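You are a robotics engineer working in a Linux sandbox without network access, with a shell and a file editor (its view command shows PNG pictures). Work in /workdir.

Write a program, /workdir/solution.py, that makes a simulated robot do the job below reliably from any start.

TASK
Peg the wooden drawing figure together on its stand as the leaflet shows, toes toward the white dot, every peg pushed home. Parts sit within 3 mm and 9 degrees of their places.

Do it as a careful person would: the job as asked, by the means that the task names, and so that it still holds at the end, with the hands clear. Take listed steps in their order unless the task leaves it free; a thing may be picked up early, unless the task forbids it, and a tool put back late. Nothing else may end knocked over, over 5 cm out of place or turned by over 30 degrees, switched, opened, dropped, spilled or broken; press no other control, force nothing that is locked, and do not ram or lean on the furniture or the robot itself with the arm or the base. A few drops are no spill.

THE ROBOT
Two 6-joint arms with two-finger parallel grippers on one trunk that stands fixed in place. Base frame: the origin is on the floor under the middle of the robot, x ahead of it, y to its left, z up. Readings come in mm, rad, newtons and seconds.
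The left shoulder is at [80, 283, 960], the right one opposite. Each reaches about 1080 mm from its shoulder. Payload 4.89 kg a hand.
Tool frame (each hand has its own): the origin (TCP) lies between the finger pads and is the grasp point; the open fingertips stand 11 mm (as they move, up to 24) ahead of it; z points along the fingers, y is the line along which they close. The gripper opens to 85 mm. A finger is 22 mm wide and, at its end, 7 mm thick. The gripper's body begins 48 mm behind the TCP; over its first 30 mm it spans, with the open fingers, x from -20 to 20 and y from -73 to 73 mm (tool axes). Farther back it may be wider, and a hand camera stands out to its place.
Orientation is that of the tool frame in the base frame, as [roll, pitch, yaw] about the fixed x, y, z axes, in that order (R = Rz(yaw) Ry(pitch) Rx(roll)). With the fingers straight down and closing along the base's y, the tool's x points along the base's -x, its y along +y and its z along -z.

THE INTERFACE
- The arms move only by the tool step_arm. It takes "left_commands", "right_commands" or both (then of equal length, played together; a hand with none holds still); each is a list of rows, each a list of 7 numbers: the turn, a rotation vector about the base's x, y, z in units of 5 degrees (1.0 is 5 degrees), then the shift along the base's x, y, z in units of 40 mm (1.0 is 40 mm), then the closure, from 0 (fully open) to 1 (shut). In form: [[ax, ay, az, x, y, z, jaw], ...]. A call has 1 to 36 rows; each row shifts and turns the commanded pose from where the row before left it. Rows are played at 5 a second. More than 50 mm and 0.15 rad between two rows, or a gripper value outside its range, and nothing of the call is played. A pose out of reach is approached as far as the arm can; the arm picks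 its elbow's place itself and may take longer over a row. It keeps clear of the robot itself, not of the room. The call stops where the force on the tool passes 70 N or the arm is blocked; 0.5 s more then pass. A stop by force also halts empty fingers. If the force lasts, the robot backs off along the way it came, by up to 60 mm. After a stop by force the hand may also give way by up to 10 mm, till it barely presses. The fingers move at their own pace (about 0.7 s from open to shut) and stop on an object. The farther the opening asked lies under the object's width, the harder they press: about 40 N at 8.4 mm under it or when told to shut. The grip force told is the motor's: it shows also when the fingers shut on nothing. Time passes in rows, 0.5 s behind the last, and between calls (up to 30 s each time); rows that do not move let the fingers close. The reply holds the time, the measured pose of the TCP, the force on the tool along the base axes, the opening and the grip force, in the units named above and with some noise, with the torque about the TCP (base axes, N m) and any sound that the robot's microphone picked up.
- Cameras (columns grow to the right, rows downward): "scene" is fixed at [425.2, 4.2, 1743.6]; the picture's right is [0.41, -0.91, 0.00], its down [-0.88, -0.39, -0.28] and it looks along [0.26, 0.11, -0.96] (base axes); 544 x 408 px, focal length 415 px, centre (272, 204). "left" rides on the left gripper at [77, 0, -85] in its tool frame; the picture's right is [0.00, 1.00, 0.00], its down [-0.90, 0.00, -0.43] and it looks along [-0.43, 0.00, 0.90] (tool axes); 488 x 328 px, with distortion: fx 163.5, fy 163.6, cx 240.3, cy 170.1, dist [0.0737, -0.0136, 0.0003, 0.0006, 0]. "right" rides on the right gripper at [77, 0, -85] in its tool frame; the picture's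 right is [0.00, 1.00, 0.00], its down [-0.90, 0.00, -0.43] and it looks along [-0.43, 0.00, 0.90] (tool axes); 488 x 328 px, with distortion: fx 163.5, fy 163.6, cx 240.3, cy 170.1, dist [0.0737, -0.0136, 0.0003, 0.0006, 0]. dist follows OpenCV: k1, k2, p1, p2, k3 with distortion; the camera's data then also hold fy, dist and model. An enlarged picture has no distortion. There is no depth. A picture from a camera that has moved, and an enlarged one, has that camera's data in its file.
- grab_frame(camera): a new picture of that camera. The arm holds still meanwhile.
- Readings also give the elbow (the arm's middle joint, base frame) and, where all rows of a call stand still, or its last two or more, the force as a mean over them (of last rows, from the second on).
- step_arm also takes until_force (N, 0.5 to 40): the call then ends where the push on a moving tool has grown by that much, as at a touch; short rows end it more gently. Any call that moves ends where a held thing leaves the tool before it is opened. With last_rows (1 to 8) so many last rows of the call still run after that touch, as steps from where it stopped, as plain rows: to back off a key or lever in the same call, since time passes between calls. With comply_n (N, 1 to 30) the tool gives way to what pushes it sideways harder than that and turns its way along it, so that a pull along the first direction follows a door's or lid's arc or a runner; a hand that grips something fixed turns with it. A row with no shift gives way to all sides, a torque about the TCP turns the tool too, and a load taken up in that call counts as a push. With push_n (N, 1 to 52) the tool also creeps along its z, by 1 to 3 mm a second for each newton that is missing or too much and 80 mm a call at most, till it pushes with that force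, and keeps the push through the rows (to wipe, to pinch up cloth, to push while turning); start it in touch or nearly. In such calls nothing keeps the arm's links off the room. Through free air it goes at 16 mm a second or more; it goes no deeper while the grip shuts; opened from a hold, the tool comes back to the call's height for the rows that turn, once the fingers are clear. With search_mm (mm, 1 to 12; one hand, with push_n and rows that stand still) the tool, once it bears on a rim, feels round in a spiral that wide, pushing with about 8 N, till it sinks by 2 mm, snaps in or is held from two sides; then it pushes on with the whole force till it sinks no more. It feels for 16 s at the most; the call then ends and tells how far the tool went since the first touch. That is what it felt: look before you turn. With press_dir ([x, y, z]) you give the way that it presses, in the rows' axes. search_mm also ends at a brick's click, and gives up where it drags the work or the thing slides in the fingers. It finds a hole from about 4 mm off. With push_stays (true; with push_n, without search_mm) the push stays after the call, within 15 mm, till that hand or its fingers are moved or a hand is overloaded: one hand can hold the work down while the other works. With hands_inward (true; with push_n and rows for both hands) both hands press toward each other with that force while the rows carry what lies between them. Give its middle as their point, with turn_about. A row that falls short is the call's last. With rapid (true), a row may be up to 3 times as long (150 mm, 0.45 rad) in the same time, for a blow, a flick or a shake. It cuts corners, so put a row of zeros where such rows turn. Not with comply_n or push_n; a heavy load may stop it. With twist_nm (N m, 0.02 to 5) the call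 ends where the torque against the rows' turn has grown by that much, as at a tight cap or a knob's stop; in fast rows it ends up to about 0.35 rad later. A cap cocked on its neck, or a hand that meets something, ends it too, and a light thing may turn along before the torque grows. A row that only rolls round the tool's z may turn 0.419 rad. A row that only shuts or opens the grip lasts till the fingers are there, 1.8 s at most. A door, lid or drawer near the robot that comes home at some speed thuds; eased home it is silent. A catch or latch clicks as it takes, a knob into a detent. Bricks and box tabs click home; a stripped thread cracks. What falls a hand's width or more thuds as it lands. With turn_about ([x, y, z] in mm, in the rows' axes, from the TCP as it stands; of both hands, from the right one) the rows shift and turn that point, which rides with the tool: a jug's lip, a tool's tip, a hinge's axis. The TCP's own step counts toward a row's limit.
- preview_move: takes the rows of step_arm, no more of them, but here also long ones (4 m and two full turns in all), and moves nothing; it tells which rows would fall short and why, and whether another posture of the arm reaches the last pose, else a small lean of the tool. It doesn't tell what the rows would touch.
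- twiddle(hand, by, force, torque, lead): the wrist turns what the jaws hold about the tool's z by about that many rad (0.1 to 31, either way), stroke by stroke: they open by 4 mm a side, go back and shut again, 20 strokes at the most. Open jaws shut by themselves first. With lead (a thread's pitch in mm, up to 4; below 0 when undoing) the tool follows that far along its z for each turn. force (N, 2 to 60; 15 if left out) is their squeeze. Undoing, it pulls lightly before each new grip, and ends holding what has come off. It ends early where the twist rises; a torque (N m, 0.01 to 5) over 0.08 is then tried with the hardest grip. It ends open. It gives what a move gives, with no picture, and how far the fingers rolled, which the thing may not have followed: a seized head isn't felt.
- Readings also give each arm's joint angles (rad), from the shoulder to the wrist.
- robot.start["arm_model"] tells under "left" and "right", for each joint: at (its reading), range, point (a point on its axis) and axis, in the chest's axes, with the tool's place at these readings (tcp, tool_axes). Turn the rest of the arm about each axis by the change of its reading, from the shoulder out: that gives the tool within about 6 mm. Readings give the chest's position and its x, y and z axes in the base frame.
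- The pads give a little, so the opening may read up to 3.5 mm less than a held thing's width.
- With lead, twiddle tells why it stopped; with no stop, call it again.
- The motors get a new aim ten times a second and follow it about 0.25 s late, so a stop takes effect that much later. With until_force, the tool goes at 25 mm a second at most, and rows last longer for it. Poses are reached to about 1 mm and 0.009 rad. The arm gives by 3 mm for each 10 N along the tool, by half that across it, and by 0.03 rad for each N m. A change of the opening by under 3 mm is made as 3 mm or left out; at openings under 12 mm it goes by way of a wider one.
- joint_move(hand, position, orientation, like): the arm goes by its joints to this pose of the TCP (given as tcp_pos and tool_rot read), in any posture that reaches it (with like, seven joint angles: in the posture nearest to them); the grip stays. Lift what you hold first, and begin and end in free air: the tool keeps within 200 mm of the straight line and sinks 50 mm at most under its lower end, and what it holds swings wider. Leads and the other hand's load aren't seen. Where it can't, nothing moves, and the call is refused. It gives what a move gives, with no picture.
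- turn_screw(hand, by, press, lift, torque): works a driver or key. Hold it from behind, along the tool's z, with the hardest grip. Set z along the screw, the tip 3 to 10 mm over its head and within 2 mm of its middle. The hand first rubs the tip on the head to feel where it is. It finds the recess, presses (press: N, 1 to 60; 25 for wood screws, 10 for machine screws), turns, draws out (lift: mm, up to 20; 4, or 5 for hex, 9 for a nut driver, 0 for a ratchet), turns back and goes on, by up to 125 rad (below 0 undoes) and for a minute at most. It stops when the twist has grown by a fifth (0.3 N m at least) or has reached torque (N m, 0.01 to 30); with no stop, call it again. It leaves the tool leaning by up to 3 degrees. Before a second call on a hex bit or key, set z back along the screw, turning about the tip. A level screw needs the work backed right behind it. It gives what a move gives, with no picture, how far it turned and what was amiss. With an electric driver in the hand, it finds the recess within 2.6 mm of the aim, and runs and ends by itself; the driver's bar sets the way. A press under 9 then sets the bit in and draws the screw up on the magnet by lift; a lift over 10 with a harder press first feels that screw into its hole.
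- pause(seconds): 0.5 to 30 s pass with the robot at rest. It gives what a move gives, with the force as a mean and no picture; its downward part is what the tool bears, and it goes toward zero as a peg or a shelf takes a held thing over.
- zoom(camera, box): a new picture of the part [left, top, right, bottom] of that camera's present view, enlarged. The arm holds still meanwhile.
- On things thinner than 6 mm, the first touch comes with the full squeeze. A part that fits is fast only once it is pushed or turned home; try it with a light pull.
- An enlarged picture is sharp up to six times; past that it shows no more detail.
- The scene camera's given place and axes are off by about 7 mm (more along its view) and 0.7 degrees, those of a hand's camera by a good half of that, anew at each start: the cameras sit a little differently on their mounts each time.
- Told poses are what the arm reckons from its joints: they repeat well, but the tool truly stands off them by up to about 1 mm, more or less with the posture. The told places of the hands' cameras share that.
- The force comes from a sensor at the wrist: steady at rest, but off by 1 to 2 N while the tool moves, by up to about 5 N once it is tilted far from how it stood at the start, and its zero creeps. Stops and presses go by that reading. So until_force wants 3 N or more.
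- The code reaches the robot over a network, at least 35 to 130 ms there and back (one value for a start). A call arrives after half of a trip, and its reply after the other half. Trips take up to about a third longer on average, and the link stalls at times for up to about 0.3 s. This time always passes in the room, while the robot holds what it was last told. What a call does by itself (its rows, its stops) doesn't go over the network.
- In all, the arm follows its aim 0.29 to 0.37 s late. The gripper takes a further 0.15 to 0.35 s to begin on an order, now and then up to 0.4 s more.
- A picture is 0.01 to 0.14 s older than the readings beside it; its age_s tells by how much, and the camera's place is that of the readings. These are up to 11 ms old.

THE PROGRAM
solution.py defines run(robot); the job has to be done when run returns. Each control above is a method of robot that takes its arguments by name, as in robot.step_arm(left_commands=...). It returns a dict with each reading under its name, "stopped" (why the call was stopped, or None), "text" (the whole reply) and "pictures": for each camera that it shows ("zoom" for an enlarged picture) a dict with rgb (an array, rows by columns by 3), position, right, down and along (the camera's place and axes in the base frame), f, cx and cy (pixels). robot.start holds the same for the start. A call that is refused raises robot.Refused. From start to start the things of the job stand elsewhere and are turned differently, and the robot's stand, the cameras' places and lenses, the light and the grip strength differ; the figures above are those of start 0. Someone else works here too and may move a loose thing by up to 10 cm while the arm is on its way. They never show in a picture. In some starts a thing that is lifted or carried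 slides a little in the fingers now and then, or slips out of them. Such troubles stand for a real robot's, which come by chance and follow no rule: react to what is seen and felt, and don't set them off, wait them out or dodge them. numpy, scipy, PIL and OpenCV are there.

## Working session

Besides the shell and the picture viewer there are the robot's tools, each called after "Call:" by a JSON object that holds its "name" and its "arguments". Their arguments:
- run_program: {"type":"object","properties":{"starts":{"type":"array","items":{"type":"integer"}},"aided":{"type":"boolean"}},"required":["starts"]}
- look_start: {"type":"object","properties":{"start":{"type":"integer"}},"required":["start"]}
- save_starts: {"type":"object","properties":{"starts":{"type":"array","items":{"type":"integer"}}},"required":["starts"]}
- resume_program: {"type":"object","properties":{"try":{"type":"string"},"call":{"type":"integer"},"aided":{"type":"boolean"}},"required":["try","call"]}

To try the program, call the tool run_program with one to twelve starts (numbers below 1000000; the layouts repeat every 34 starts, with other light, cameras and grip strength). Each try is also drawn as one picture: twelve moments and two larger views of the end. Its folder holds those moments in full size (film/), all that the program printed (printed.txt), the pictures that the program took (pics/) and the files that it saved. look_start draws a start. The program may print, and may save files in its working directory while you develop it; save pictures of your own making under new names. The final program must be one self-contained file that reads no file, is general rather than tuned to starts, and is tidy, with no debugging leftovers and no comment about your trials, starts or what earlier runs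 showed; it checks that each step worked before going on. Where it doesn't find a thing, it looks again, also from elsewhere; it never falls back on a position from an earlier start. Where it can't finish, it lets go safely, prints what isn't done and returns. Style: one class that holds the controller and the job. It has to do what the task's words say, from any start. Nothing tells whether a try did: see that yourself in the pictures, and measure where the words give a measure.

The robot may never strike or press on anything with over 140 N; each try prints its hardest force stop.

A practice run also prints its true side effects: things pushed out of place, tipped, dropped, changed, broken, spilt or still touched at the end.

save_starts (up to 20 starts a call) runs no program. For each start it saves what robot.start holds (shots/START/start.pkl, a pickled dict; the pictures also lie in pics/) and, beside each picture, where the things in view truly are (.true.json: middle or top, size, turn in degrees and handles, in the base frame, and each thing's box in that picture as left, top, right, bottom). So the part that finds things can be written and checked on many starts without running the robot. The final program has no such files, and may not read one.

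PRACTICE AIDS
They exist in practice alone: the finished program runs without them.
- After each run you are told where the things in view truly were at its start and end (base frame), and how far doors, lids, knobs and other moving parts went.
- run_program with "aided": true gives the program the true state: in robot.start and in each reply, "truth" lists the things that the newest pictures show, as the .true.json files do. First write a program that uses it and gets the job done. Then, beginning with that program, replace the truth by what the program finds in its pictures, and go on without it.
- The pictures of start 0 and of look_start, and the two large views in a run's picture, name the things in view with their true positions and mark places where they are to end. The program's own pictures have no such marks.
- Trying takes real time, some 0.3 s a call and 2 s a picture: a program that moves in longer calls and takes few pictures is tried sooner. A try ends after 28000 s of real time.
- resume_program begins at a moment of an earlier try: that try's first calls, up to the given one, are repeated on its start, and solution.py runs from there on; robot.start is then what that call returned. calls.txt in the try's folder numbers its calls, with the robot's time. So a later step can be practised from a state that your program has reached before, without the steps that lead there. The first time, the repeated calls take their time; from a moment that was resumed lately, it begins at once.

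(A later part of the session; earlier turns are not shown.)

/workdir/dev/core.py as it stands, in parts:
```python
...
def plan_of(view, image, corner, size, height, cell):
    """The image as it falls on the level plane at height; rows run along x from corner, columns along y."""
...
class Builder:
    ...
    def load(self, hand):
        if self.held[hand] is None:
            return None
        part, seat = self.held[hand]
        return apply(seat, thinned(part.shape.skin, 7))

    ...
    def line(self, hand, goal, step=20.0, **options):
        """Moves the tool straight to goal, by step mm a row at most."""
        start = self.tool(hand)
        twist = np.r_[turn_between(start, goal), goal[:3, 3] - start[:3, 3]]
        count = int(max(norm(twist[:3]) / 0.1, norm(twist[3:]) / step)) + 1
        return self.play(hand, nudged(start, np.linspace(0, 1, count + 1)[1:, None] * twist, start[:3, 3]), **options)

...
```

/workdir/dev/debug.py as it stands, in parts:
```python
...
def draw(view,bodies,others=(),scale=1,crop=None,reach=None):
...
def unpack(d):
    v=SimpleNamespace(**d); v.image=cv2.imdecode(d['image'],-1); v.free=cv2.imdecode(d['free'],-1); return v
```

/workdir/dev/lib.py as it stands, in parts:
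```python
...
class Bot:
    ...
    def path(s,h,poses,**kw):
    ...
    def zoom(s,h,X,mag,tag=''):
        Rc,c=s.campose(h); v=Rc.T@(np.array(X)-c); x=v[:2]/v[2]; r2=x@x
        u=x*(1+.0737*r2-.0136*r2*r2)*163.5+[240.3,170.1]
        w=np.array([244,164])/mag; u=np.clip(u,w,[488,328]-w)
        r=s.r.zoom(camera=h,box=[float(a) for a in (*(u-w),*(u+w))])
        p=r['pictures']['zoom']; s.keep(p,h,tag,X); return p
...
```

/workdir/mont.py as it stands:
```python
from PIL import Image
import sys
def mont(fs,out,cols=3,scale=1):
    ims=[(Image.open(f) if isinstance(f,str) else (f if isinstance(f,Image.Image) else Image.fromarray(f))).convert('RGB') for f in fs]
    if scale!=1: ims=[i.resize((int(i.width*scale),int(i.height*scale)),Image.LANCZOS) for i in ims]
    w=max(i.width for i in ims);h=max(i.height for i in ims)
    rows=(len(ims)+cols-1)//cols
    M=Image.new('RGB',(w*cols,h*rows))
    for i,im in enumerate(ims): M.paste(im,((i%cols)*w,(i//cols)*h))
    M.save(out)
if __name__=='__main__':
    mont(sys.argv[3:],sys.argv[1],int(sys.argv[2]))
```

Call:
{"name": "run_program", "arguments": {"starts": [3,7,8,9,10,13]}}

```text
start 3: the program ran to its end; ended at 162 s after 169 calls; force stops 0; side effects: none; picture: runs/008_start3/film.png
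truly, at the start (base frame, mm): figure stand middle [883.0, 24.0, 748.0], turned 18.0 degrees; wooden foot middle [738.0, 31.0, 753.0], turned 160.0 degrees; wooden shin middle [740.0, 313.0, 772.0], turned -90.0 degrees; wooden thigh middle [679.0, 293.0, 747.0], turned -65.0 degrees; wooden foot middle [660.0, 135.0, 753.0], turned -100.0 degrees; wooden shin middle [930.0, -313.0, 772.0], turned -90.0 degrees; wooden thigh middle [692.0, -253.0, 747.0], turned -21.0 degrees; wooden pelvis middle [755.0, 114.0, 757.0], turned -4.0 degrees; waist ball middle [705.0, -426.0, 744.0], turned -69.0 degrees; wooden chest middle [741.0, -94.0, 767.0], turned 99.0 degrees; wooden neck middle [954.0, 210.0, 750.0], turned -167.0 degrees; wooden head middle [686.0, -65.0, 758.0], turned -23.0 degrees; red beret middle [889.0, 226.0, 748.0], turned -62.0 degrees; wooden upper arm middle [974.0, 158.0, 745.0], turned -89.0 degrees; wooden forearm middle [814.0, 350.0, 760.0], turned -52.0 degrees; wooden hand middle [740.0, 235.0, 758.0], turned -90.0 degrees
truly, at the end (base frame, mm): figure stand middle [883.0, 24.0, 748.0], turned 18.0 degrees; wooden foot middle [738.0, 31.0, 753.0], turned 160.0 degrees; wooden shin middle [740.0, 313.0, 772.0], turned -90.0 degrees; wooden thigh middle [679.0, 293.0, 747.0], turned -65.0 degrees; wooden foot middle [660.0, 135.0, 753.0], turned -100.0 degrees; wooden shin middle [930.0, -313.0, 772.0], turned -90.0 degrees; wooden thigh middle [692.0, -253.0, 747.0], turned -21.0 degrees; wooden pelvis middle [755.0, 114.0, 757.0], turned -4.0 degrees; waist ball middle [705.0, -426.0, 744.0], turned -69.0 degrees; wooden chest middle [741.0, -94.0, 767.0], turned 99.0 degrees; wooden neck middle [954.0, 210.0, 750.0], turned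 -167.0 degrees; wooden head middle [686.0, -65.0, 758.0], turned -23.0 degrees; red beret middle [889.0, 226.0, 748.0], turned -62.0 degrees; wooden upper arm middle [974.0, 158.0, 745.0], turned -89.0 degrees; wooden forearm middle [814.0, 350.0, 760.0], turned -52.0 degrees; wooden hand middle [740.0, 235.0, 758.0], turned -90.0 degrees
cal 16 75.07453632354736 91.0 [882.92  23.92 758.17] 0.7076974970401667
left [-0.79 -3.67  5.72] [ 0.14 -0.03 -0.07] [1.06 1.01 0.94]
right [2.41 1.47 0.17] [-0.12 -0.53  0.04] [1.18 0.99 0.88]
scan 162.85869789123535 161.5 [([560.0, 60.0, 1000.0], (635, 1324), 462), ([560.0, 300.0, 1000.0], (967, 1531), 533), ([560.0, 540.0, 1000.0], (908, 1300), 476), ([880.0, 540.0, 999.0], (944, 1343), 491), ([880.0, 299.0, 1000.0], (915, 1361), 472), ([839.0, 31.0, 1050.0], (915, 1361), 472), ([560.0, -180.0, 1000.0], (634, 1323), 462), ([560.0, -420.0, 1000.0], (955, 1417), 497), ([880.0, -420.0, 1000.0], (922, 1390), 487), ([860.0, -179.0, 1050.0], (971, 1464), 508)]

start 7: the program ran to its end; ended at 161 s after 169 calls; force stops 0; side effects: none; picture: runs/008_start7/film.png
truly, at the start (base frame, mm): figure stand middle [838.0, 152.0, 748.0], turned 148.0 degrees; wooden foot middle [729.0, 324.0, 753.0], turned -159.0 degrees; wooden shin middle [690.0, 413.0, 772.0], turned -90.0 degrees; wooden thigh middle [946.0, 374.0, 765.0], turned 57.0 degrees; wooden foot middle [589.0, 110.0, 738.0], turned 90.0 degrees; wooden shin middle [880.0, -213.0, 772.0], turned -90.0 degrees; wooden thigh middle [737.0, -258.0, 747.0], turned 155.0 degrees; wooden pelvis middle [716.0, 218.0, 757.0], turned 92.0 degrees; waist ball middle [900.0, -270.0, 752.0], turned 147.0 degrees; wooden chest middle [694.0, 34.0, 767.0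], turned 156.0 degrees; wooden neck middle [671.0, 157.0, 750.0], turned -132.0 degrees; wooden head middle [822.0, -2.0, 758.0], turned 174.0 degrees; red beret middle [921.0, 285.0, 748.0], turned -72.0 degrees; wooden upper arm middle [663.0, 204.0, 764.0], turned -86.0 degrees; wooden forearm middle [633.0, 224.0, 760.0], turned -97.0 degrees; wooden hand middle [690.0, 335.0, 758.0], turned -90.0 degrees
truly, at the end (base frame, mm): figure stand middle [838.0, 152.0, 748.0], turned 148.0 degrees; wooden foot middle [729.0, 324.0, 753.0], turned -159.0 degrees; wooden shin middle [690.0, 413.0, 772.0], turned -90.0 degrees; wooden thigh middle [946.0, 374.0, 765.0], turned 57.0 degrees; wooden foot middle [589.0, 110.0, 738.0], turned 90.0 degrees; wooden shin middle [880.0, -213.0, 772.0], turned -90.0 degrees; wooden thigh middle [737.0, -258.0, 747.0], turned 155.0 degrees; wooden pelvis middle [716.0, 218.0, 757.0], turned 92.0 degrees; waist ball middle [900.0, -270.0, 752.0], turned 147.0 degrees; wooden chest middle [694.0, 34.0, 767.0], turned 156.0 degrees; wooden neck middle [671.0, 157.0, 750.0], turned -132.0 degrees; wooden head middle [822.0, -2.0, 758.0], turned 174.0 degrees; red beret middle [921.0, 285.0, 748.0], turned -72.0 degrees; wooden upper arm middle [663.0, 204.0, 764.0], turned -86.0 degrees; wooden forearm middle [633.0, 224.0, 760.0], turned -97.0 degrees; wooden hand middle [690.0, 335.0, 758.0], turned -90.0 degrees
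cal 16 80.74889945983887 97.7 [837.91 150.92 758.02] 0.890877549417386
left [-0.6  -2.57 -1.07] [-0.4   0.24  0.09] [0.96 0.99 1.05]
right [-0.8  -7.78  7.27] [-0.4   0.35  0.26] [0.96 1.   1.05]
scan 163.88825941085815 161.0 [([560.0, 60.0, 1000.0], (634, 1323), 462), ([561.0, 300.0, 1001.0], (963, 1531), 534), ([560.0, 539.0, 1000.0], (905, 1301), 477), ([881.0, 540.0, 1000.0], (1106, 1669), 601), ([880.0, 300.0, 1000.0], (915, 1361), 472), ([839.0, 90.0, 1050.0], (950, 1425), 494), ([560.0, -180.0, 1000.0], (634, 1324), 462), ([559.0, -420.0, 1000.0], (963, 1427), 503), ([880.0, -421.0, 1000.0], (933, 1408), 492), ([859.0, -150.0, 1050.0], (934, 1395), 484)]

start 8: the program ran to its end; ended at 149 s after 168 calls; force stops 0; side effects: none; picture: runs/008_start8/film.png
truly, at the start (base frame, mm): figure stand middle [725.0, -2.0, 748.0], turned -111.0 degrees; wooden foot middle [914.0, 200.0, 753.0], turned 24.0 degrees; wooden shin middle [690.0, 313.0, 772.0], turned -90.0 degrees; wooden thigh middle [943.0, 265.0, 765.0], turned 176.0 degrees; wooden foot middle [921.0, -42.0, 753.0], turned 149.0 degrees; wooden shin middle [880.0, -313.0, 772.0], turned -90.0 degrees; wooden thigh middle [624.0, -256.0, 747.0], turned -123.0 degrees; wooden pelvis middle [817.0, 252.0, 757.0], turned -95.0 degrees; waist ball middle [714.0, -379.0, 752.0], turned -82.0 degrees; wooden chest middle [834.0, -143.0, 767.0], turned -83.0 degrees; wooden neck middle [825.0, 206.0, 750.0], turned -101.0 degrees; wooden head middle [606.0, 77.0, 750.0], turned 45.0 degrees; red beret middle [913.0, 80.0, 749.0], turned 147.0 degrees; wooden upper arm middle [782.0, 118.0, 764.0], turned -55.0 degrees; wooden forearm middle [643.0, 274.0, 760.0], turned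 -13.0 degrees; wooden hand middle [690.0, 235.0, 758.0], turned -90.0 degrees
truly, at the end (base frame, mm): figure stand middle [725.0, -2.0, 748.0], turned -111.0 degrees; wooden foot middle [914.0, 200.0, 753.0], turned 24.0 degrees; wooden shin middle [690.0, 313.0, 772.0], turned -90.0 degrees; wooden thigh middle [943.0, 265.0, 765.0], turned 176.0 degrees; wooden foot middle [921.0, -42.0, 753.0], turned 149.0 degrees; wooden shin middle [880.0, -313.0, 772.0], turned -90.0 degrees; wooden thigh middle [624.0, -256.0, 747.0], turned -123.0 degrees; wooden pelvis middle [817.0, 252.0, 757.0], turned -95.0 degrees; waist ball middle [714.0, -379.0, 752.0], turned -82.0 degrees; wooden chest middle [834.0, -143.0, 767.0], turned -83.0 degrees; wooden neck middle [825.0, 206.0, 750.0], turned -101.0 degrees; wooden head middle [606.0, 77.0, 750.0], turned 45.0 degrees; red beret middle [913.0, 80.0, 749.0], turned 147.0 degrees; wooden upper arm middle [782.0, 118.0, 764.0], turned -55.0 degrees; wooden forearm middle [643.0, 274.0, 760.0], turned -13.0 degrees; wooden hand middle [690.0, 235.0, 758.0], turned -90.0 degrees
cal 16 69.55724954605103 88.2 [724.57  -2.29 758.4 ] 0.8413856512020693
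left [-0.08 -1.9  -0.34] [ 0.23 -0.46  0.48] [1.01 1.   1.  ]
right [-5.34  3.66 13.23] [-0.16  0.35  0.27] [0.99 1.   1.02]
scan 161.61785292625427 148.6 [([560.0, 61.0, 1001.0], (635, 1325), 463), ([560.0, 300.0, 1001.0], (967, 1532), 533), ([560.0, 540.0, 1000.0], (907, 1294), 476), ([880.0, 539.0, 1001.0], (1068, 1586), 571), ([880.0, 300.0, 1000.0], (915, 1361), 472), ([840.0, 91.0, 1051.0], (938, 1403), 487), ([561.0, -180.0, 1001.0], (634, 1323), 462), ([560.0, -420.0, 1000.0], (957, 1414), 498), ([880.0, -420.0, 1000.0], (939, 1420), 496), ([860.0, -210.0, 1050.0], (915, 1361), 472)]

start 9: the program ran to its end; ended at 163 s after 170 calls; force stops 0; side effects: none; picture: runs/008_start9/film.png
truly, at the start (base frame, mm): figure stand middle [805.0, 150.0, 748.0], turned -90.0 degrees; wooden foot middle [667.0, 170.0, 753.0], turned 43.0 degrees; wooden shin middle [690.0, 463.0, 772.0], turned -90.0 degrees; wooden thigh middle [918.0, 514.0, 747.0], turned -13.0 degrees; wooden foot middle [627.0, 259.0, 753.0], turned 59.0 degrees; wooden shin middle [880.0, -163.0, 772.0], turned -90.0 degrees; wooden thigh middle [628.0, -158.0, 747.0], turned -125.0 degrees; wooden pelvis middle [727.0, 397.0, 752.0], turned 93.0 degrees; waist ball middle [643.0, -218.0, 752.0], turned 30.0 degrees; wooden chest middle [880.0, 32.0, 767.0], turned 150.0 degrees; wooden neck middle [709.0, 271.0, 750.0], turned -142.0 degrees; wooden head middle [640.0, 46.0, 758.0], turned 135.0 degrees; red beret middle [830.0, 256.0, 749.0], turned 71.0 degrees; wooden upper arm middle [875.0, 244.0, 764.0], turned 119.0 degrees; wooden forearm middle [949.0, 447.0, 752.0], turned 35.0 degrees; wooden hand middle [690.0, 385.0, 758.0], turned -90.0 degrees
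truly, at the end (base frame, mm): figure stand middle [805.0, 150.0, 748.0], turned -90.0 degrees; wooden foot middle [667.0, 170.0, 753.0], turned 43.0 degrees; wooden shin middle [690.0, 463.0, 772.0], turned -90.0 degrees; wooden thigh middle [918.0, 514.0, 747.0], turned -13.0 degrees; wooden foot middle [627.0, 259.0, 753.0], turned 59.0 degrees; wooden shin middle [880.0, -163.0, 772.0], turned -90.0 degrees; wooden thigh middle [628.0, -158.0, 747.0], turned -125.0 degrees; wooden pelvis middle [727.0, 397.0, 752.0], turned 93.0 degrees; waist ball middle [643.0, -218.0, 752.0], turned 30.0 degrees; wooden chest middle [880.0, 32.0, 767.0], turned 150.0 degrees; wooden neck middle [709.0, 271.0, 750.0], turned -142.0 degrees; wooden head middle [640.0, 46.0, 758.0], turned 135.0 degrees; red beret middle [830.0, 256.0, 749.0], turned 71.0 degrees; wooden upper arm middle [875.0, 244.0, 764.0], turned 119.0 degrees; wooden forearm middle [949.0, 447.0, 752.0], turned 35.0 degrees; wooden hand middle [690.0, 385.0, 758.0], turned -90.0 degrees
cal 16 74.36473345756531 97.2 [805.52 149.96 757.94] 0.8998068527684114
left [-3.13  1.18 -1.84] [0.16 0.08 0.32] [0.98 1.   1.03]
right [ 0.91 -1.49  4.55] [0.1  0.52 0.  ] [0.96 1.01 1.03]
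scan 162.35668301582336 163.1 [([560.0, 61.0, 1000.0], (634, 1324), 462), ([559.0, 300.0, 1000.0], (968, 1532), 533), ([560.0, 540.0, 1001.0], (905, 1299), 477), ([880.0, 540.0, 999.0], (1084, 1621), 584), ([880.0, 300.0, 1000.0], (986, 1531), 533), ([839.0, 61.0, 1051.0], (986, 1492), 518), ([560.0, -180.0, 1000.0], (636, 1326), 463), ([561.0, -420.0, 1000.0], (946, 1394), 492), ([880.0, -420.0, 1000.0], (941, 1423), 497), ([861.0, -180.0, 1050.0], (963, 1449), 503)]

start 10: the program ran to its end; ended at 156 s after 170 calls; force stops 0; side effects: none; picture: runs/008_start10/film.png
truly, at the start (base frame, mm): figure stand middle [772.0, 79.0, 748.0], turned 180.0 degrees; wooden foot middle [743.0, 224.0, 753.0], turned 51.0 degrees; wooden shin middle [690.0, 363.0, 772.0], turned -90.0 degrees; wooden thigh middle [820.0, 356.0, 747.0], turned 25.0 degrees; wooden foot middle [901.0, -1.0, 753.0], turned 30.0 degrees; wooden shin middle [880.0, -263.0, 772.0], turned -90.0 degrees; wooden thigh middle [835.0, -258.0, 747.0], turned 14.0 degrees; wooden pelvis middle [732.0, 284.0, 757.0], turned -60.0 degrees; waist ball middle [948.0, -212.0, 744.0], turned -179.0 degrees; wooden chest middle [741.0, -45.0, 751.0], turned 147.0 degrees; wooden neck middle [724.0, 166.0, 750.0], turned 64.0 degrees; wooden head middle [653.0, -19.0, 758.0], turned 140.0 degrees; red beret middle [914.0, 255.0, 749.0], turned -16.0 degrees; wooden upper arm middle [826.0, 188.0, 764.0], turned 27.0 degrees; wooden forearm middle [644.0, 358.0, 760.0], turned -26.0 degrees; wooden hand middle [690.0, 285.0, 758.0], turned -90.0 degrees
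truly, at the end (base frame, mm): figure stand middle [772.0, 79.0, 748.0], turned 180.0 degrees; wooden foot middle [743.0, 224.0, 753.0], turned 51.0 degrees; wooden shin middle [690.0, 363.0, 772.0], turned -90.0 degrees; wooden thigh middle [820.0, 356.0, 747.0], turned 25.0 degrees; wooden foot middle [901.0, -1.0, 753.0], turned 30.0 degrees; wooden shin middle [880.0, -263.0, 772.0], turned -90.0 degrees; wooden thigh middle [835.0, -258.0, 747.0], turned 14.0 degrees; wooden pelvis middle [732.0, 284.0, 757.0], turned -60.0 degrees; waist ball middle [948.0, -212.0, 744.0], turned -179.0 degrees; wooden chest middle [741.0, -45.0, 751.0], turned 147.0 degrees; wooden neck middle [724.0, 166.0, 750.0], turned 64.0 degrees; wooden head middle [653.0, -19.0, 758.0], turned 140.0 degrees; red beret middle [914.0, 255.0, 749.0], turned -16.0 degrees; wooden upper arm middle [826.0, 188.0, 764.0], turned 27.0 degrees; wooden forearm middle [644.0, 358.0, 760.0], turned -26.0 degrees; wooden hand middle [690.0, 285.0, 758.0], turned -90.0 degrees
cal 16 72.1447184085846 93.4 [772.28  78.74 757.7 ] 0.8761002842755077
left [ 0.9  -4.27 -5.16] [-0.13  0.1   0.51] [0.97 1.01 1.03]
right [-2.33  0.9  -4.53] [-0.15 -0.19  0.07] [1.01 1.   1.  ]
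scan 162.57014632225037 156.4 [([560.0, 60.0, 1001.0], (634, 1322), 462), ([559.0, 300.0, 999.0], (964, 1531), 534), ([561.0, 541.0, 1000.0], (908, 1299), 476), ([881.0, 540.0, 999.0], (1087, 1627), 586), ([880.0, 301.0, 1050.0], (951, 1427), 495), ([839.0, 90.0, 1050.0], (944, 1414), 491), ([560.0, -181.0, 1000.0], (634, 1324), 462), ([561.0, -420.0, 999.0], (954, 1415), 497), ([880.0, -421.0, 1000.0], (924, 1393), 488), ([859.0, -179.0, 1049.0], (998, 1520), 528)]

start 13: the program ran to its end; ended at 167 s after 171 calls; force stops 0; side effects: none; picture: runs/008_start13/film.png
truly, at the start (base frame, mm): figure stand middle [901.0, -41.0, 748.0], turned 5.0 degrees; wooden foot middle [879.0, 136.0, 753.0], turned 28.0 degrees; wooden shin middle [740.0, 263.0, 772.0], turned -90.0 degrees; wooden thigh middle [863.0, 305.0, 747.0], turned -107.0 degrees; wooden foot middle [662.0, -97.0, 753.0], turned -17.0 degrees; wooden shin middle [930.0, -363.0, 772.0], turned -90.0 degrees; wooden thigh middle [685.0, -284.0, 747.0], turned 43.0 degrees; wooden pelvis middle [889.0, 85.0, 758.0], turned -177.0 degrees; waist ball middle [907.0, -450.0, 738.0], turned 156.0 degrees; wooden chest middle [776.0, -88.0, 767.0], turned 60.0 degrees; wooden neck middle [979.0, 163.0, 750.0], turned -34.0 degrees; wooden head middle [663.0, -337.0, 758.0], turned -104.0 degrees; red beret middle [753.0, 33.0, 749.0], turned 117.0 degrees; wooden upper arm middle [814.0, 58.0, 764.0], turned 103.0 degrees; wooden forearm middle [697.0, 140.0, 760.0], turned 86.0 degrees; wooden hand middle [740.0, 185.0, 758.0], turned -90.0 degrees
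truly, at the end (base frame, mm): figure stand middle [901.0, -41.0, 748.0], turned 5.0 degrees; wooden foot middle [879.0, 136.0, 753.0], turned 28.0 degrees; wooden shin middle [740.0, 263.0, 772.0], turned -90.0 degrees; wooden thigh middle [863.0, 305.0, 747.0], turned -107.0 degrees; wooden foot middle [662.0, -97.0, 753.0], turned -17.0 degrees; wooden shin middle [930.0, -363.0, 772.0], turned -90.0 degrees; wooden thigh middle [685.0, -284.0, 747.0], turned 43.0 degrees; wooden pelvis middle [889.0, 85.0, 758.0], turned -177.0 degrees; waist ball middle [907.0, -450.0, 738.0], turned 156.0 degrees; wooden chest middle [776.0, -88.0, 767.0], turned 60.0 degrees; wooden neck middle [979.0, 163.0, 750.0], turned -34.0 degrees; wooden head middle [663.0, -337.0, 758.0], turned -104.0 degrees; red beret middle [753.0, 33.0, 749.0], turned 117.0 degrees; wooden upper arm middle [814.0, 58.0, 764.0], turned 103.0 degrees; wooden forearm middle [697.0, 140.0, 760.0], turned 86.0 degrees; wooden hand middle [740.0, 185.0, 758.0], turned -90.0 degrees
cal 15 79.08630061149597 101.7 [900.81 -41.03 758.07] 0.6967522757982819
left [-2.92  0.53  1.74] [ 0.28  0.76 -0.03] [0.97 0.98 1.06]
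right [-0.91  3.46  0.18] [ 0.   -0.02  0.11] [0.98 0.99 1.04]
scan 163.12117385864258 166.9 [([560.0, 59.0, 1000.0], (635, 1325), 463), ([560.0, 300.0, 1000.0], (963, 1533), 534), ([560.0, 540.0, 1000.0], (907, 1303), 476), ([879.0, 540.0, 1000.0], (1071, 1585), 573), ([880.0, 300.0, 1000.0], (915, 1361), 472), ([840.0, 60.0, 1050.0], (984, 1487), 516), ([560.0, -180.0, 1001.0], (634, 1324), 462), ([560.0, -420.0, 999.0], (948, 1398), 493), ([879.0, -421.0, 1001.0], (927, 1398), 489), ([860.0, -180.0, 1050.0], (966, 1454), 505)]
```

```bash
cd /workdir && cat > dev/v2.py <<'E'
import sys; sys.path.insert(0,'/workdir/dev'); sys.path.insert(0,'/workdir')
from debug import *
from mont import mont
import warnings; warnings.simplefilter('ignore')
ims=[]
for r in sys.argv[1:]:
    d=pickle.load(open(r+'/survey.pkl','rb'))
    vs=[unpack(v) for v in d['views']]
    c=np.array([520,-600.]); size=(600,1260)
    P=[]
    for v in vs:
        p=plan_of(v,v.image,c,size,d['table']+4,1.).astype(np.float32); f=plan_of(v,v.free,c,size,d['table']+4,1.)
        p[f==0]=np.nan; P.append(p)
    P=np.array(P); n=np.isfinite(P[...,0]).sum(0)
    m=np.nan_to_num(np.nanmedian(P,0)).astype(np.uint8)
    ims.append(m[::-1,::-1])
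ims.append(cv2.applyColorMap((n*25).astype(np.uint8),cv2.COLORMAP_JET)[::-1,::-1,::-1])
mont(ims,'/workdir/pics/s1.png',2,0.75)
E
python dev/v2.py runs/008_start{3,7,8,9,10,13} runs/007_start5
```

```text
(no output)
```

View /workdir/pics/s1.png

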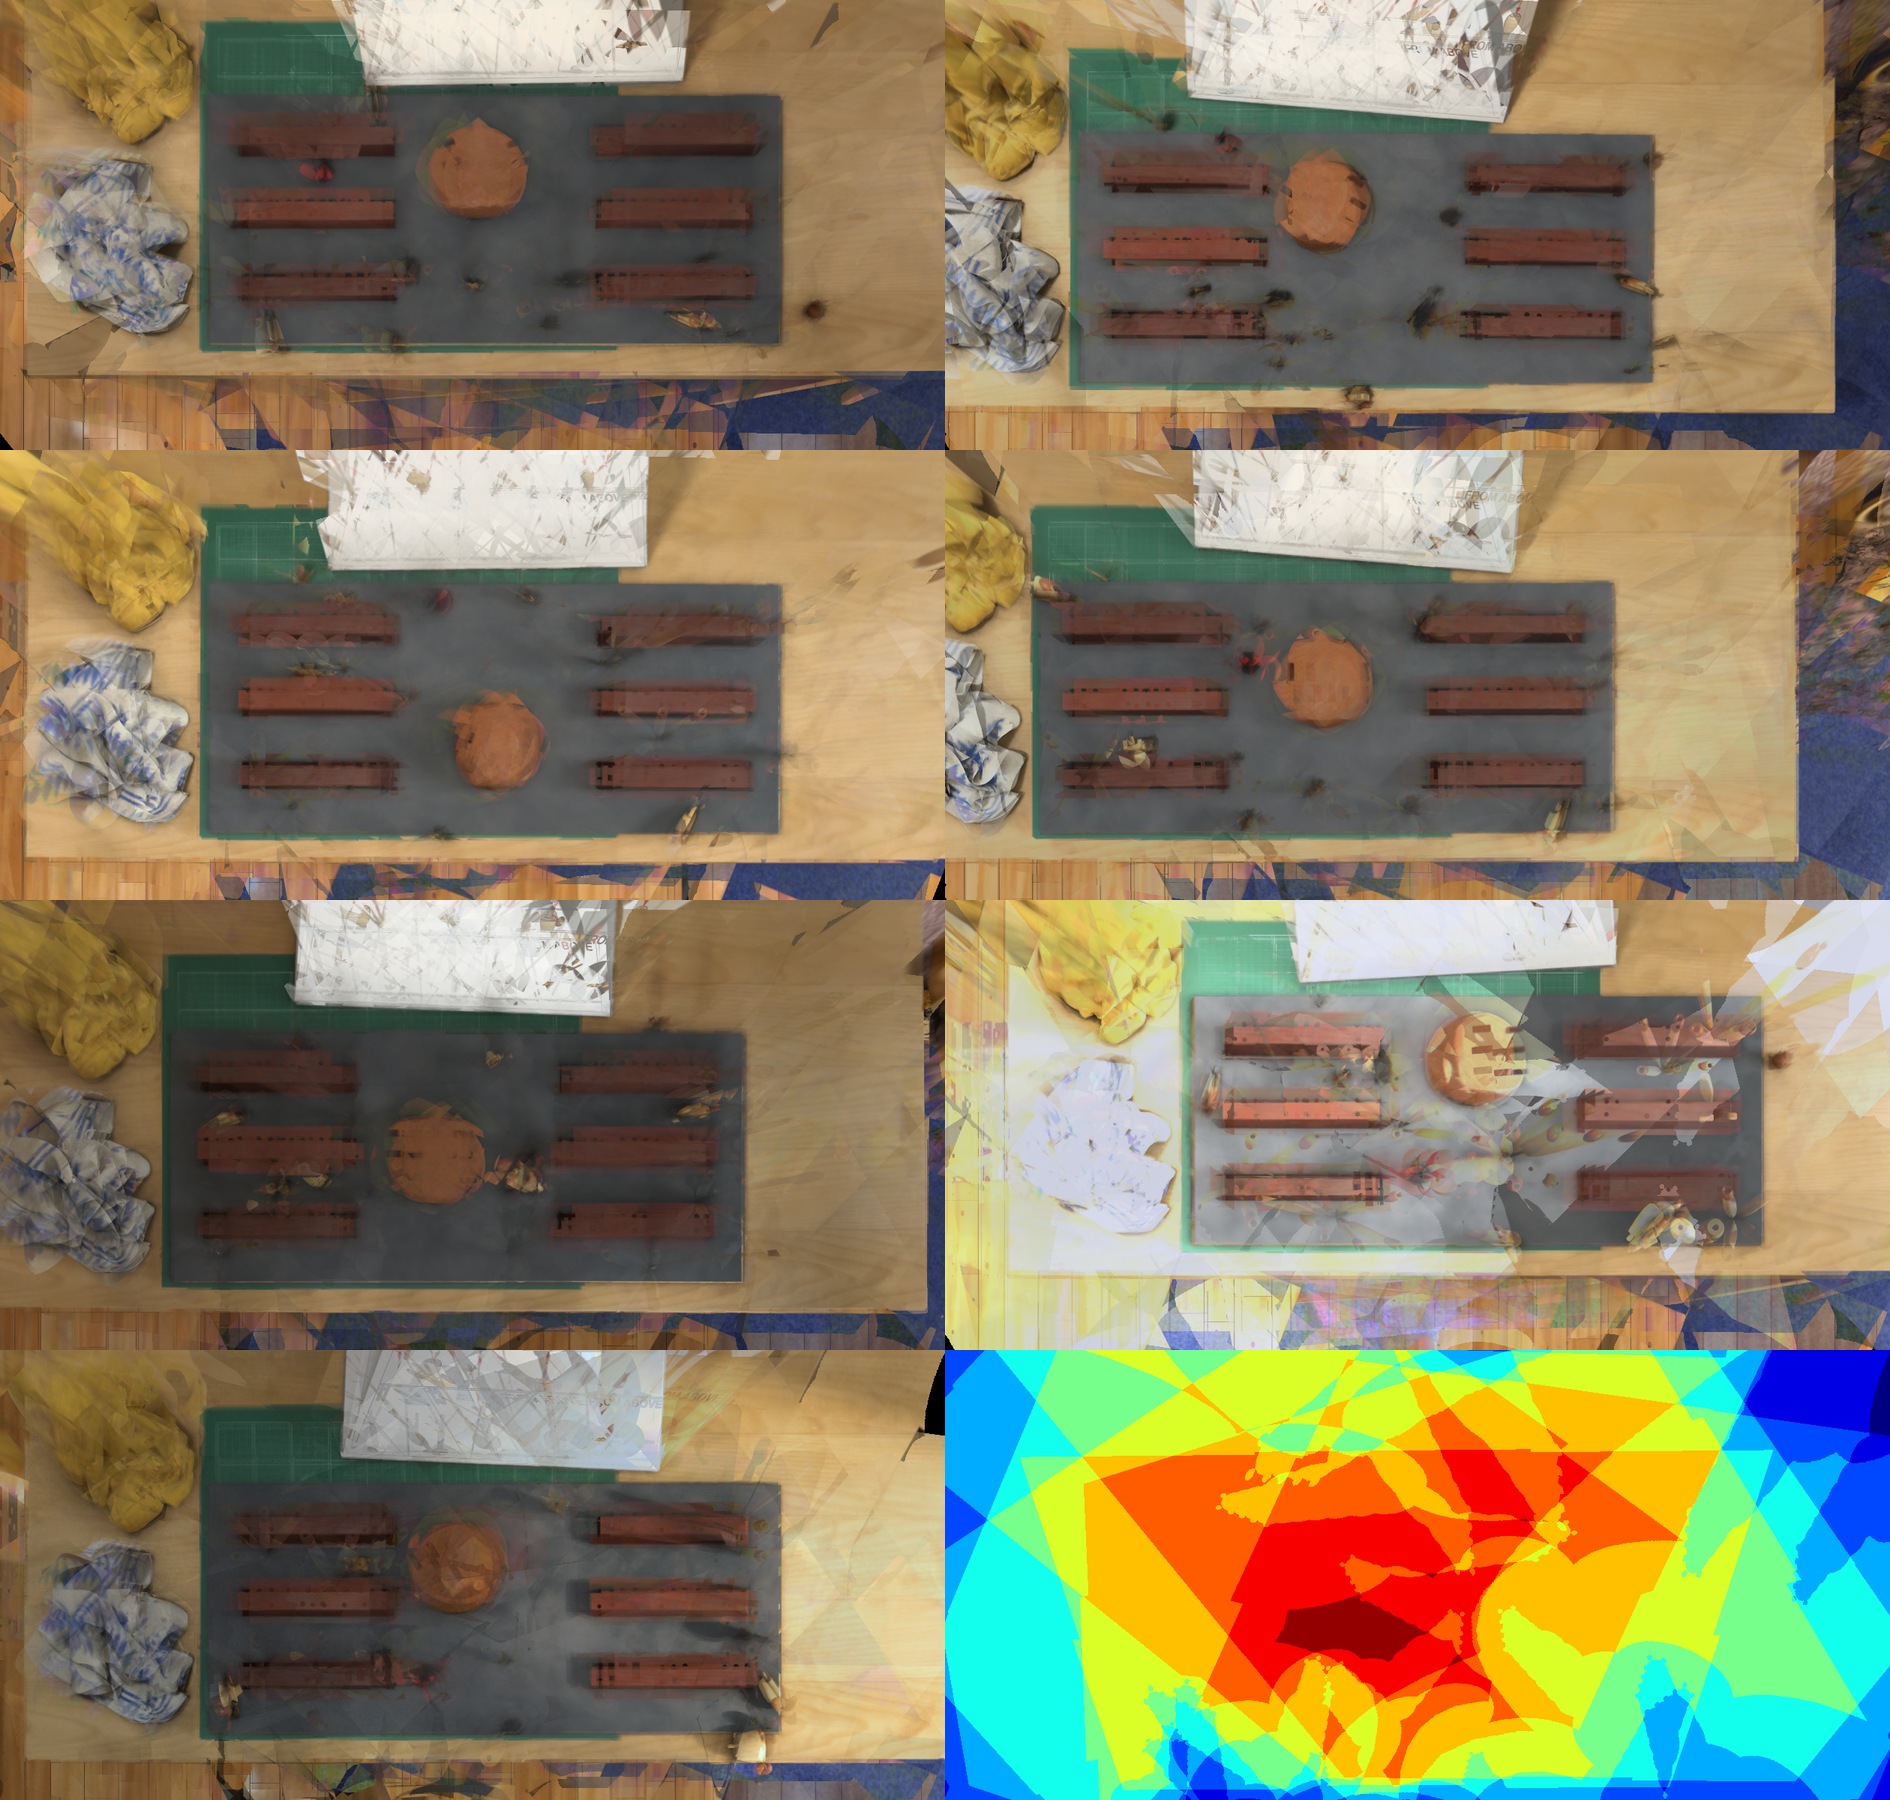

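```bash
cd /workdir && python dev/v1.py runs/008_start13 0 >/dev/null && python - <<'E'
import sys; sys.path.insert(0,'/workdir/dev'); sys.path.insert(0,'/workdir')
from debug import *
from mont import mont
d=pickle.load(open('runs/008_start13/survey.pkl','rb'))
vs=[unpack(v) for v in d['views']]; cs=[unpack(v) for v in d['cal']]
mont([draw(vs[k],[],scale=0.55) for k in (0,4,6,9)]+[np.hstack([cs[1].image[:300,:400],cs[3].image[:300,:400]]),np.hstack([cs[9].image[:300,:400],cs[12].image[:300,:400]])],'/workdir/pics/s1.png',2)
E
```

```text
(no output)
```

View /workdir/pics/s1.png

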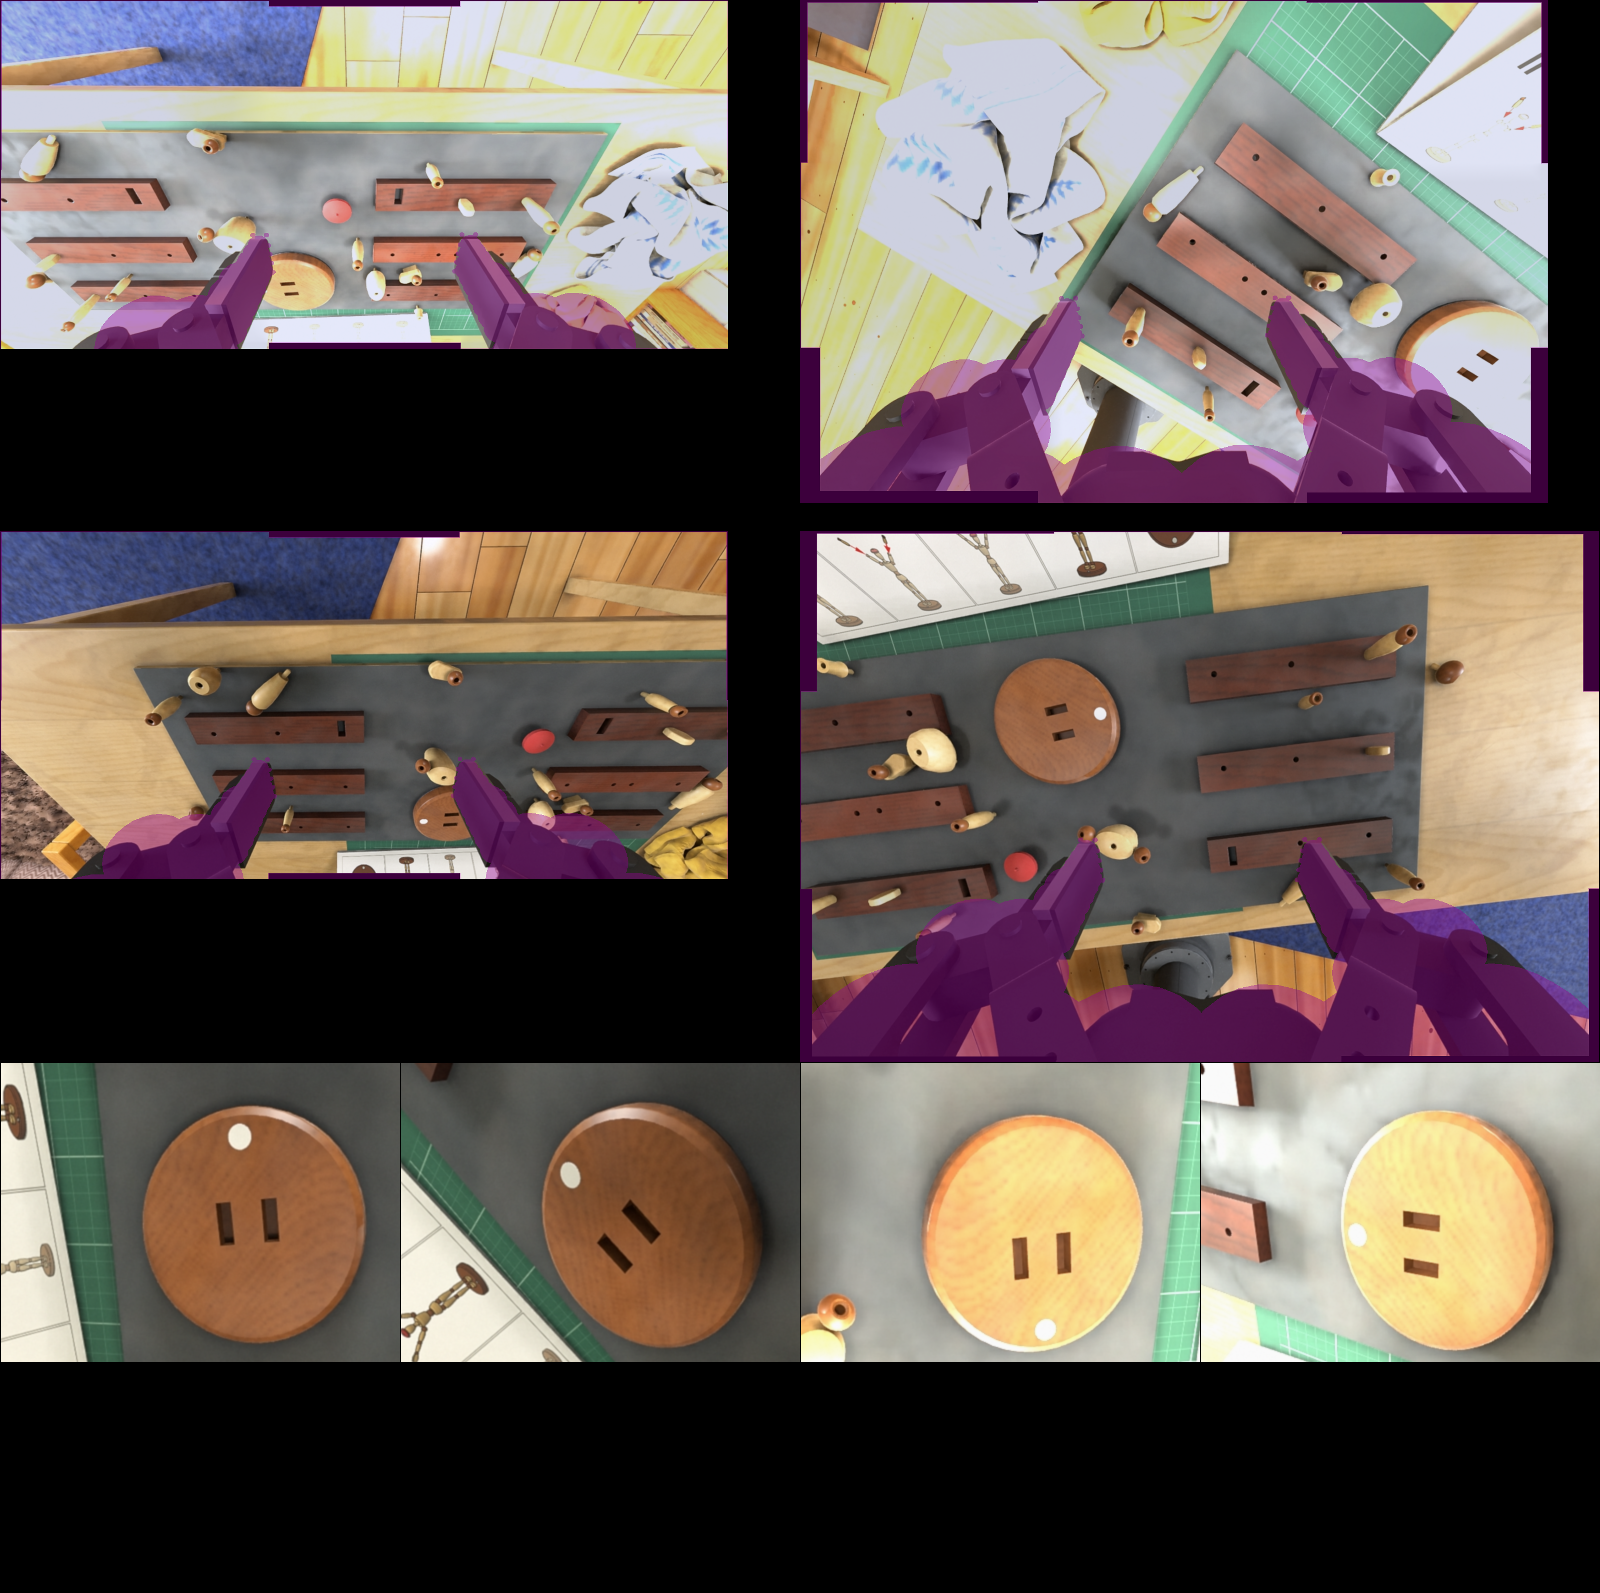

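```bash
cd /workdir && cat > dev/v3.py <<'E'
import sys,glob,json; sys.path.insert(0,'/workdir/dev'); sys.path.insert(0,'/workdir')
from debug import *
from mont import mont
for r in ['007_start5']+['008_start%d'%s for s in (3,7,8,9,10,13)]:
    calls=open(f'runs/{r}/calls.txt').read().splitlines()
    fs=sorted(glob.glob(f'runs/{r}/pics/*zoom.png'))
    out={'left':[], 'right':[]}
    for f in fs:
        n=int(f.split('/')[-1][:3]); line=[c for c in calls if c.split()[0].strip(':.')==str(n)]
        j=json.load(open(f[:-3]+'json'))
        im=cv2.imread(f); g=im.mean(2)
        out['left' if line and 'left' in line[0] else 'right'].append((round(g.mean()),round(float((im.max(2)>250).mean()*100))))
    print(r, calls[6][:100])
    for h in out:
        im=cv2.imread(f'runs/{r}/pics/000_{h}.png'); a=np.array(out[h]).reshape(-1,2)
        print('  ',h,'start',round(im.mean()),len(a),np.percentile(a[:,0],[5,25,50,75,95]) if len(a) else '',np.percentile(a[:,1],[25,50,75,95]) if len(a) else '')
mont([f'shots/{s}/pics/000_{h}.png' for s in (13,5,3,10) for h in ('left','right')],'pics/s1.png',4,0.8)
E
python dev/v3.py; head -12 runs/008_start13/calls.txt | cut -c1-150
```

```text
007_start5 7 16.1 s step_arm
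   left start 80 0  
   right start 95 99 [ 54.9  63.   82.  102.  157.3] [ 0.   0.   0.  14.9]
008_start3 7 16.1 s step_arm
   left start 121 0  
   right start 102 102 [ 77.    90.5  103.5  121.75 156.  ] [0.  0.5 3.  9. ]
008_start7 7 17.5 s step_arm
   left start 115 0  
   right start 99 102 [ 73.05  88.   103.5  122.75 152.85] [0. 0. 0. 4.]
008_start8 7 15.9 s step_arm
   left start 100 0  
   right start 99 102 [ 71.1  83.  104.  120.  158. ] [0. 0. 0. 2.]
008_start9 7 16.8 s step_arm
   left start 126 0  
   right start 131 102 [ 93.05 104.25 118.   145.   175.8 ] [ 2.   7.  17.5 46.8]
008_start10 7 15.9 s step_arm
   left start 98 0  
   right start 91 102 [ 62.1   73.25  85.   106.   126.85] [0. 0. 0. 2.]
008_start13 7 15.3 s step_arm
   left start 184 0  
   right start 99 104 [ 79.15 105.   158.   199.5  227.  ] [ 0.   29.   50.25 93.85]
1 1.3 s step_arm
2 2.8 s step_arm
3 8.4 s step_arm
4 9.4 s pause
5 9.5 s zoom
6 9.6 s zoom
7 15.3 s step_arm
8 20.8 s step_arm
9 21.9 s pause
10 22.0 s zoom
11 22.1 s zoom
12 26.9 s step_arm
```

View /workdir/pics/s1.png

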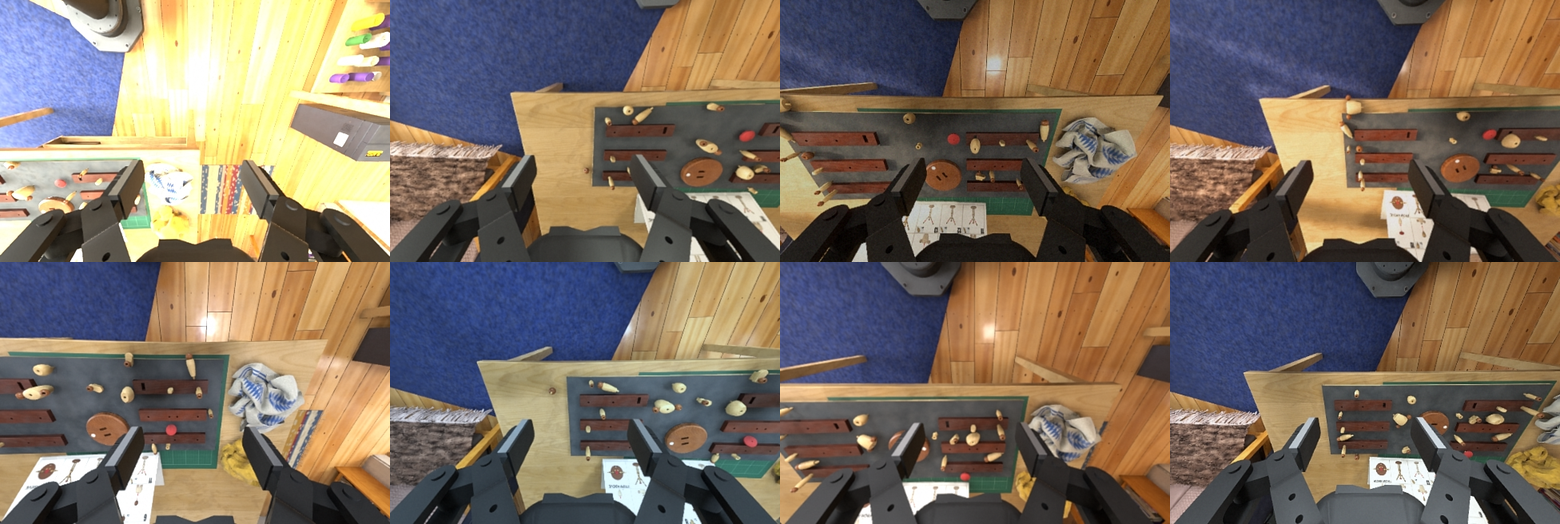

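Call:
{"name": "save_starts", "arguments": {"starts": [34,35,36,37,38,39,40,41,42,43,44,45,46,47,48,49,50,51,52,53]}}

```text
shots/34: start.pkl, pics/000_scene.true.json, pics/000_right.true.json, pics/000_left.true.json
shots/35: start.pkl, pics/000_scene.true.json, pics/000_right.true.json, pics/000_left.true.json
shots/36: start.pkl, pics/000_scene.true.json, pics/000_right.true.json, pics/000_left.true.json
shots/37: start.pkl, pics/000_scene.true.json, pics/000_right.true.json, pics/000_left.true.json
shots/38: start.pkl, pics/000_scene.true.json, pics/000_right.true.json, pics/000_left.true.json
shots/39: start.pkl, pics/000_scene.true.json, pics/000_right.true.json, pics/000_left.true.json
shots/40: start.pkl, pics/000_scene.true.json, pics/000_right.true.json, pics/000_left.true.json
shots/41: start.pkl, pics/000_scene.true.json, pics/000_right.true.json, pics/000_left.true.json
shots/42: start.pkl, pics/000_scene.true.json, pics/000_right.true.json, pics/000_left.true.json
shots/43: start.pkl, pics/000_scene.true.json, pics/000_right.true.json, pics/000_left.true.json
shots/44: start.pkl, pics/000_scene.true.json, pics/000_right.true.json, pics/000_left.true.json
shots/45: start.pkl, pics/000_scene.true.json, pics/000_right.true.json, pics/000_left.true.json
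shots/46: start.pkl, pics/000_scene.true.json, pics/000_right.true.json, pics/000_left.true.json
shots/47: start.pkl, pics/000_scene.true.json, pics/000_right.true.json, pics/000_left.true.json
shots/48: start.pkl, pics/000_scene.true.json, pics/000_right.true.json, pics/000_left.true.json
shots/49: start.pkl, pics/000_scene.true.json, pics/000_right.true.json, pics/000_left.true.json
shots/50: start.pkl, pics/000_scene.true.json, pics/000_right.true.json, pics/000_left.true.json
shots/51: start.pkl, pics/000_scene.true.json, pics/000_right.true.json, pics/000_left.true.json
shots/52: start.pkl, pics/000_scene.true.json, pics/000_right.true.json, pics/000_left.true.json
shots/53: start.pkl, pics/000_scene.true.json, pics/000_right.true.json, pics/000_left.true.json
```

```bash
cd /workdir && python - <<'E'
import cv2,numpy as np,os
from mont import mont
R=[]
for s in sorted(map(int,os.listdir('shots'))):
    for h in ('left','right'):
        im=cv2.imread(f'shots/{s}/pics/000_{h}.png'); R.append((round(float((im.max(2)>250).mean()*100)),round(im.mean()),s,h))
R.sort(); print(R[-14:]); print(sorted(R,key=lambda r:r[1])[:6])
D=sorted(R,key=lambda r:r[1])[:4]
mont([f'shots/{s}/pics/000_{h}.png' for _,_,s,h in R[-8:]+D],'pics/s1.png',4,0.8)
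E
```

```text
[(13, 114, 34, 'right'), (13, 123, 40, 'right'), (13, 126, 9, 'left'), (13, 128, 15, 'left'), (17, 127, 2, 'right'), (17, 128, 44, 'left'), (21, 142, 53, 'right'), (23, 129, 40, 'left'), (26, 131, 9, 'right'), (30, 127, 19, 'left'), (31, 151, 14, 'right'), (32, 134, 0, 'left'), (38, 142, 36, 'left'), (55, 184, 13, 'left')]
[(0, 75, 48, 'right'), (0, 80, 5, 'left'), (0, 88, 1, 'right'), (0, 90, 17, 'left'), (1, 91, 10, 'right'), (0, 93, 17, 'right')]
```

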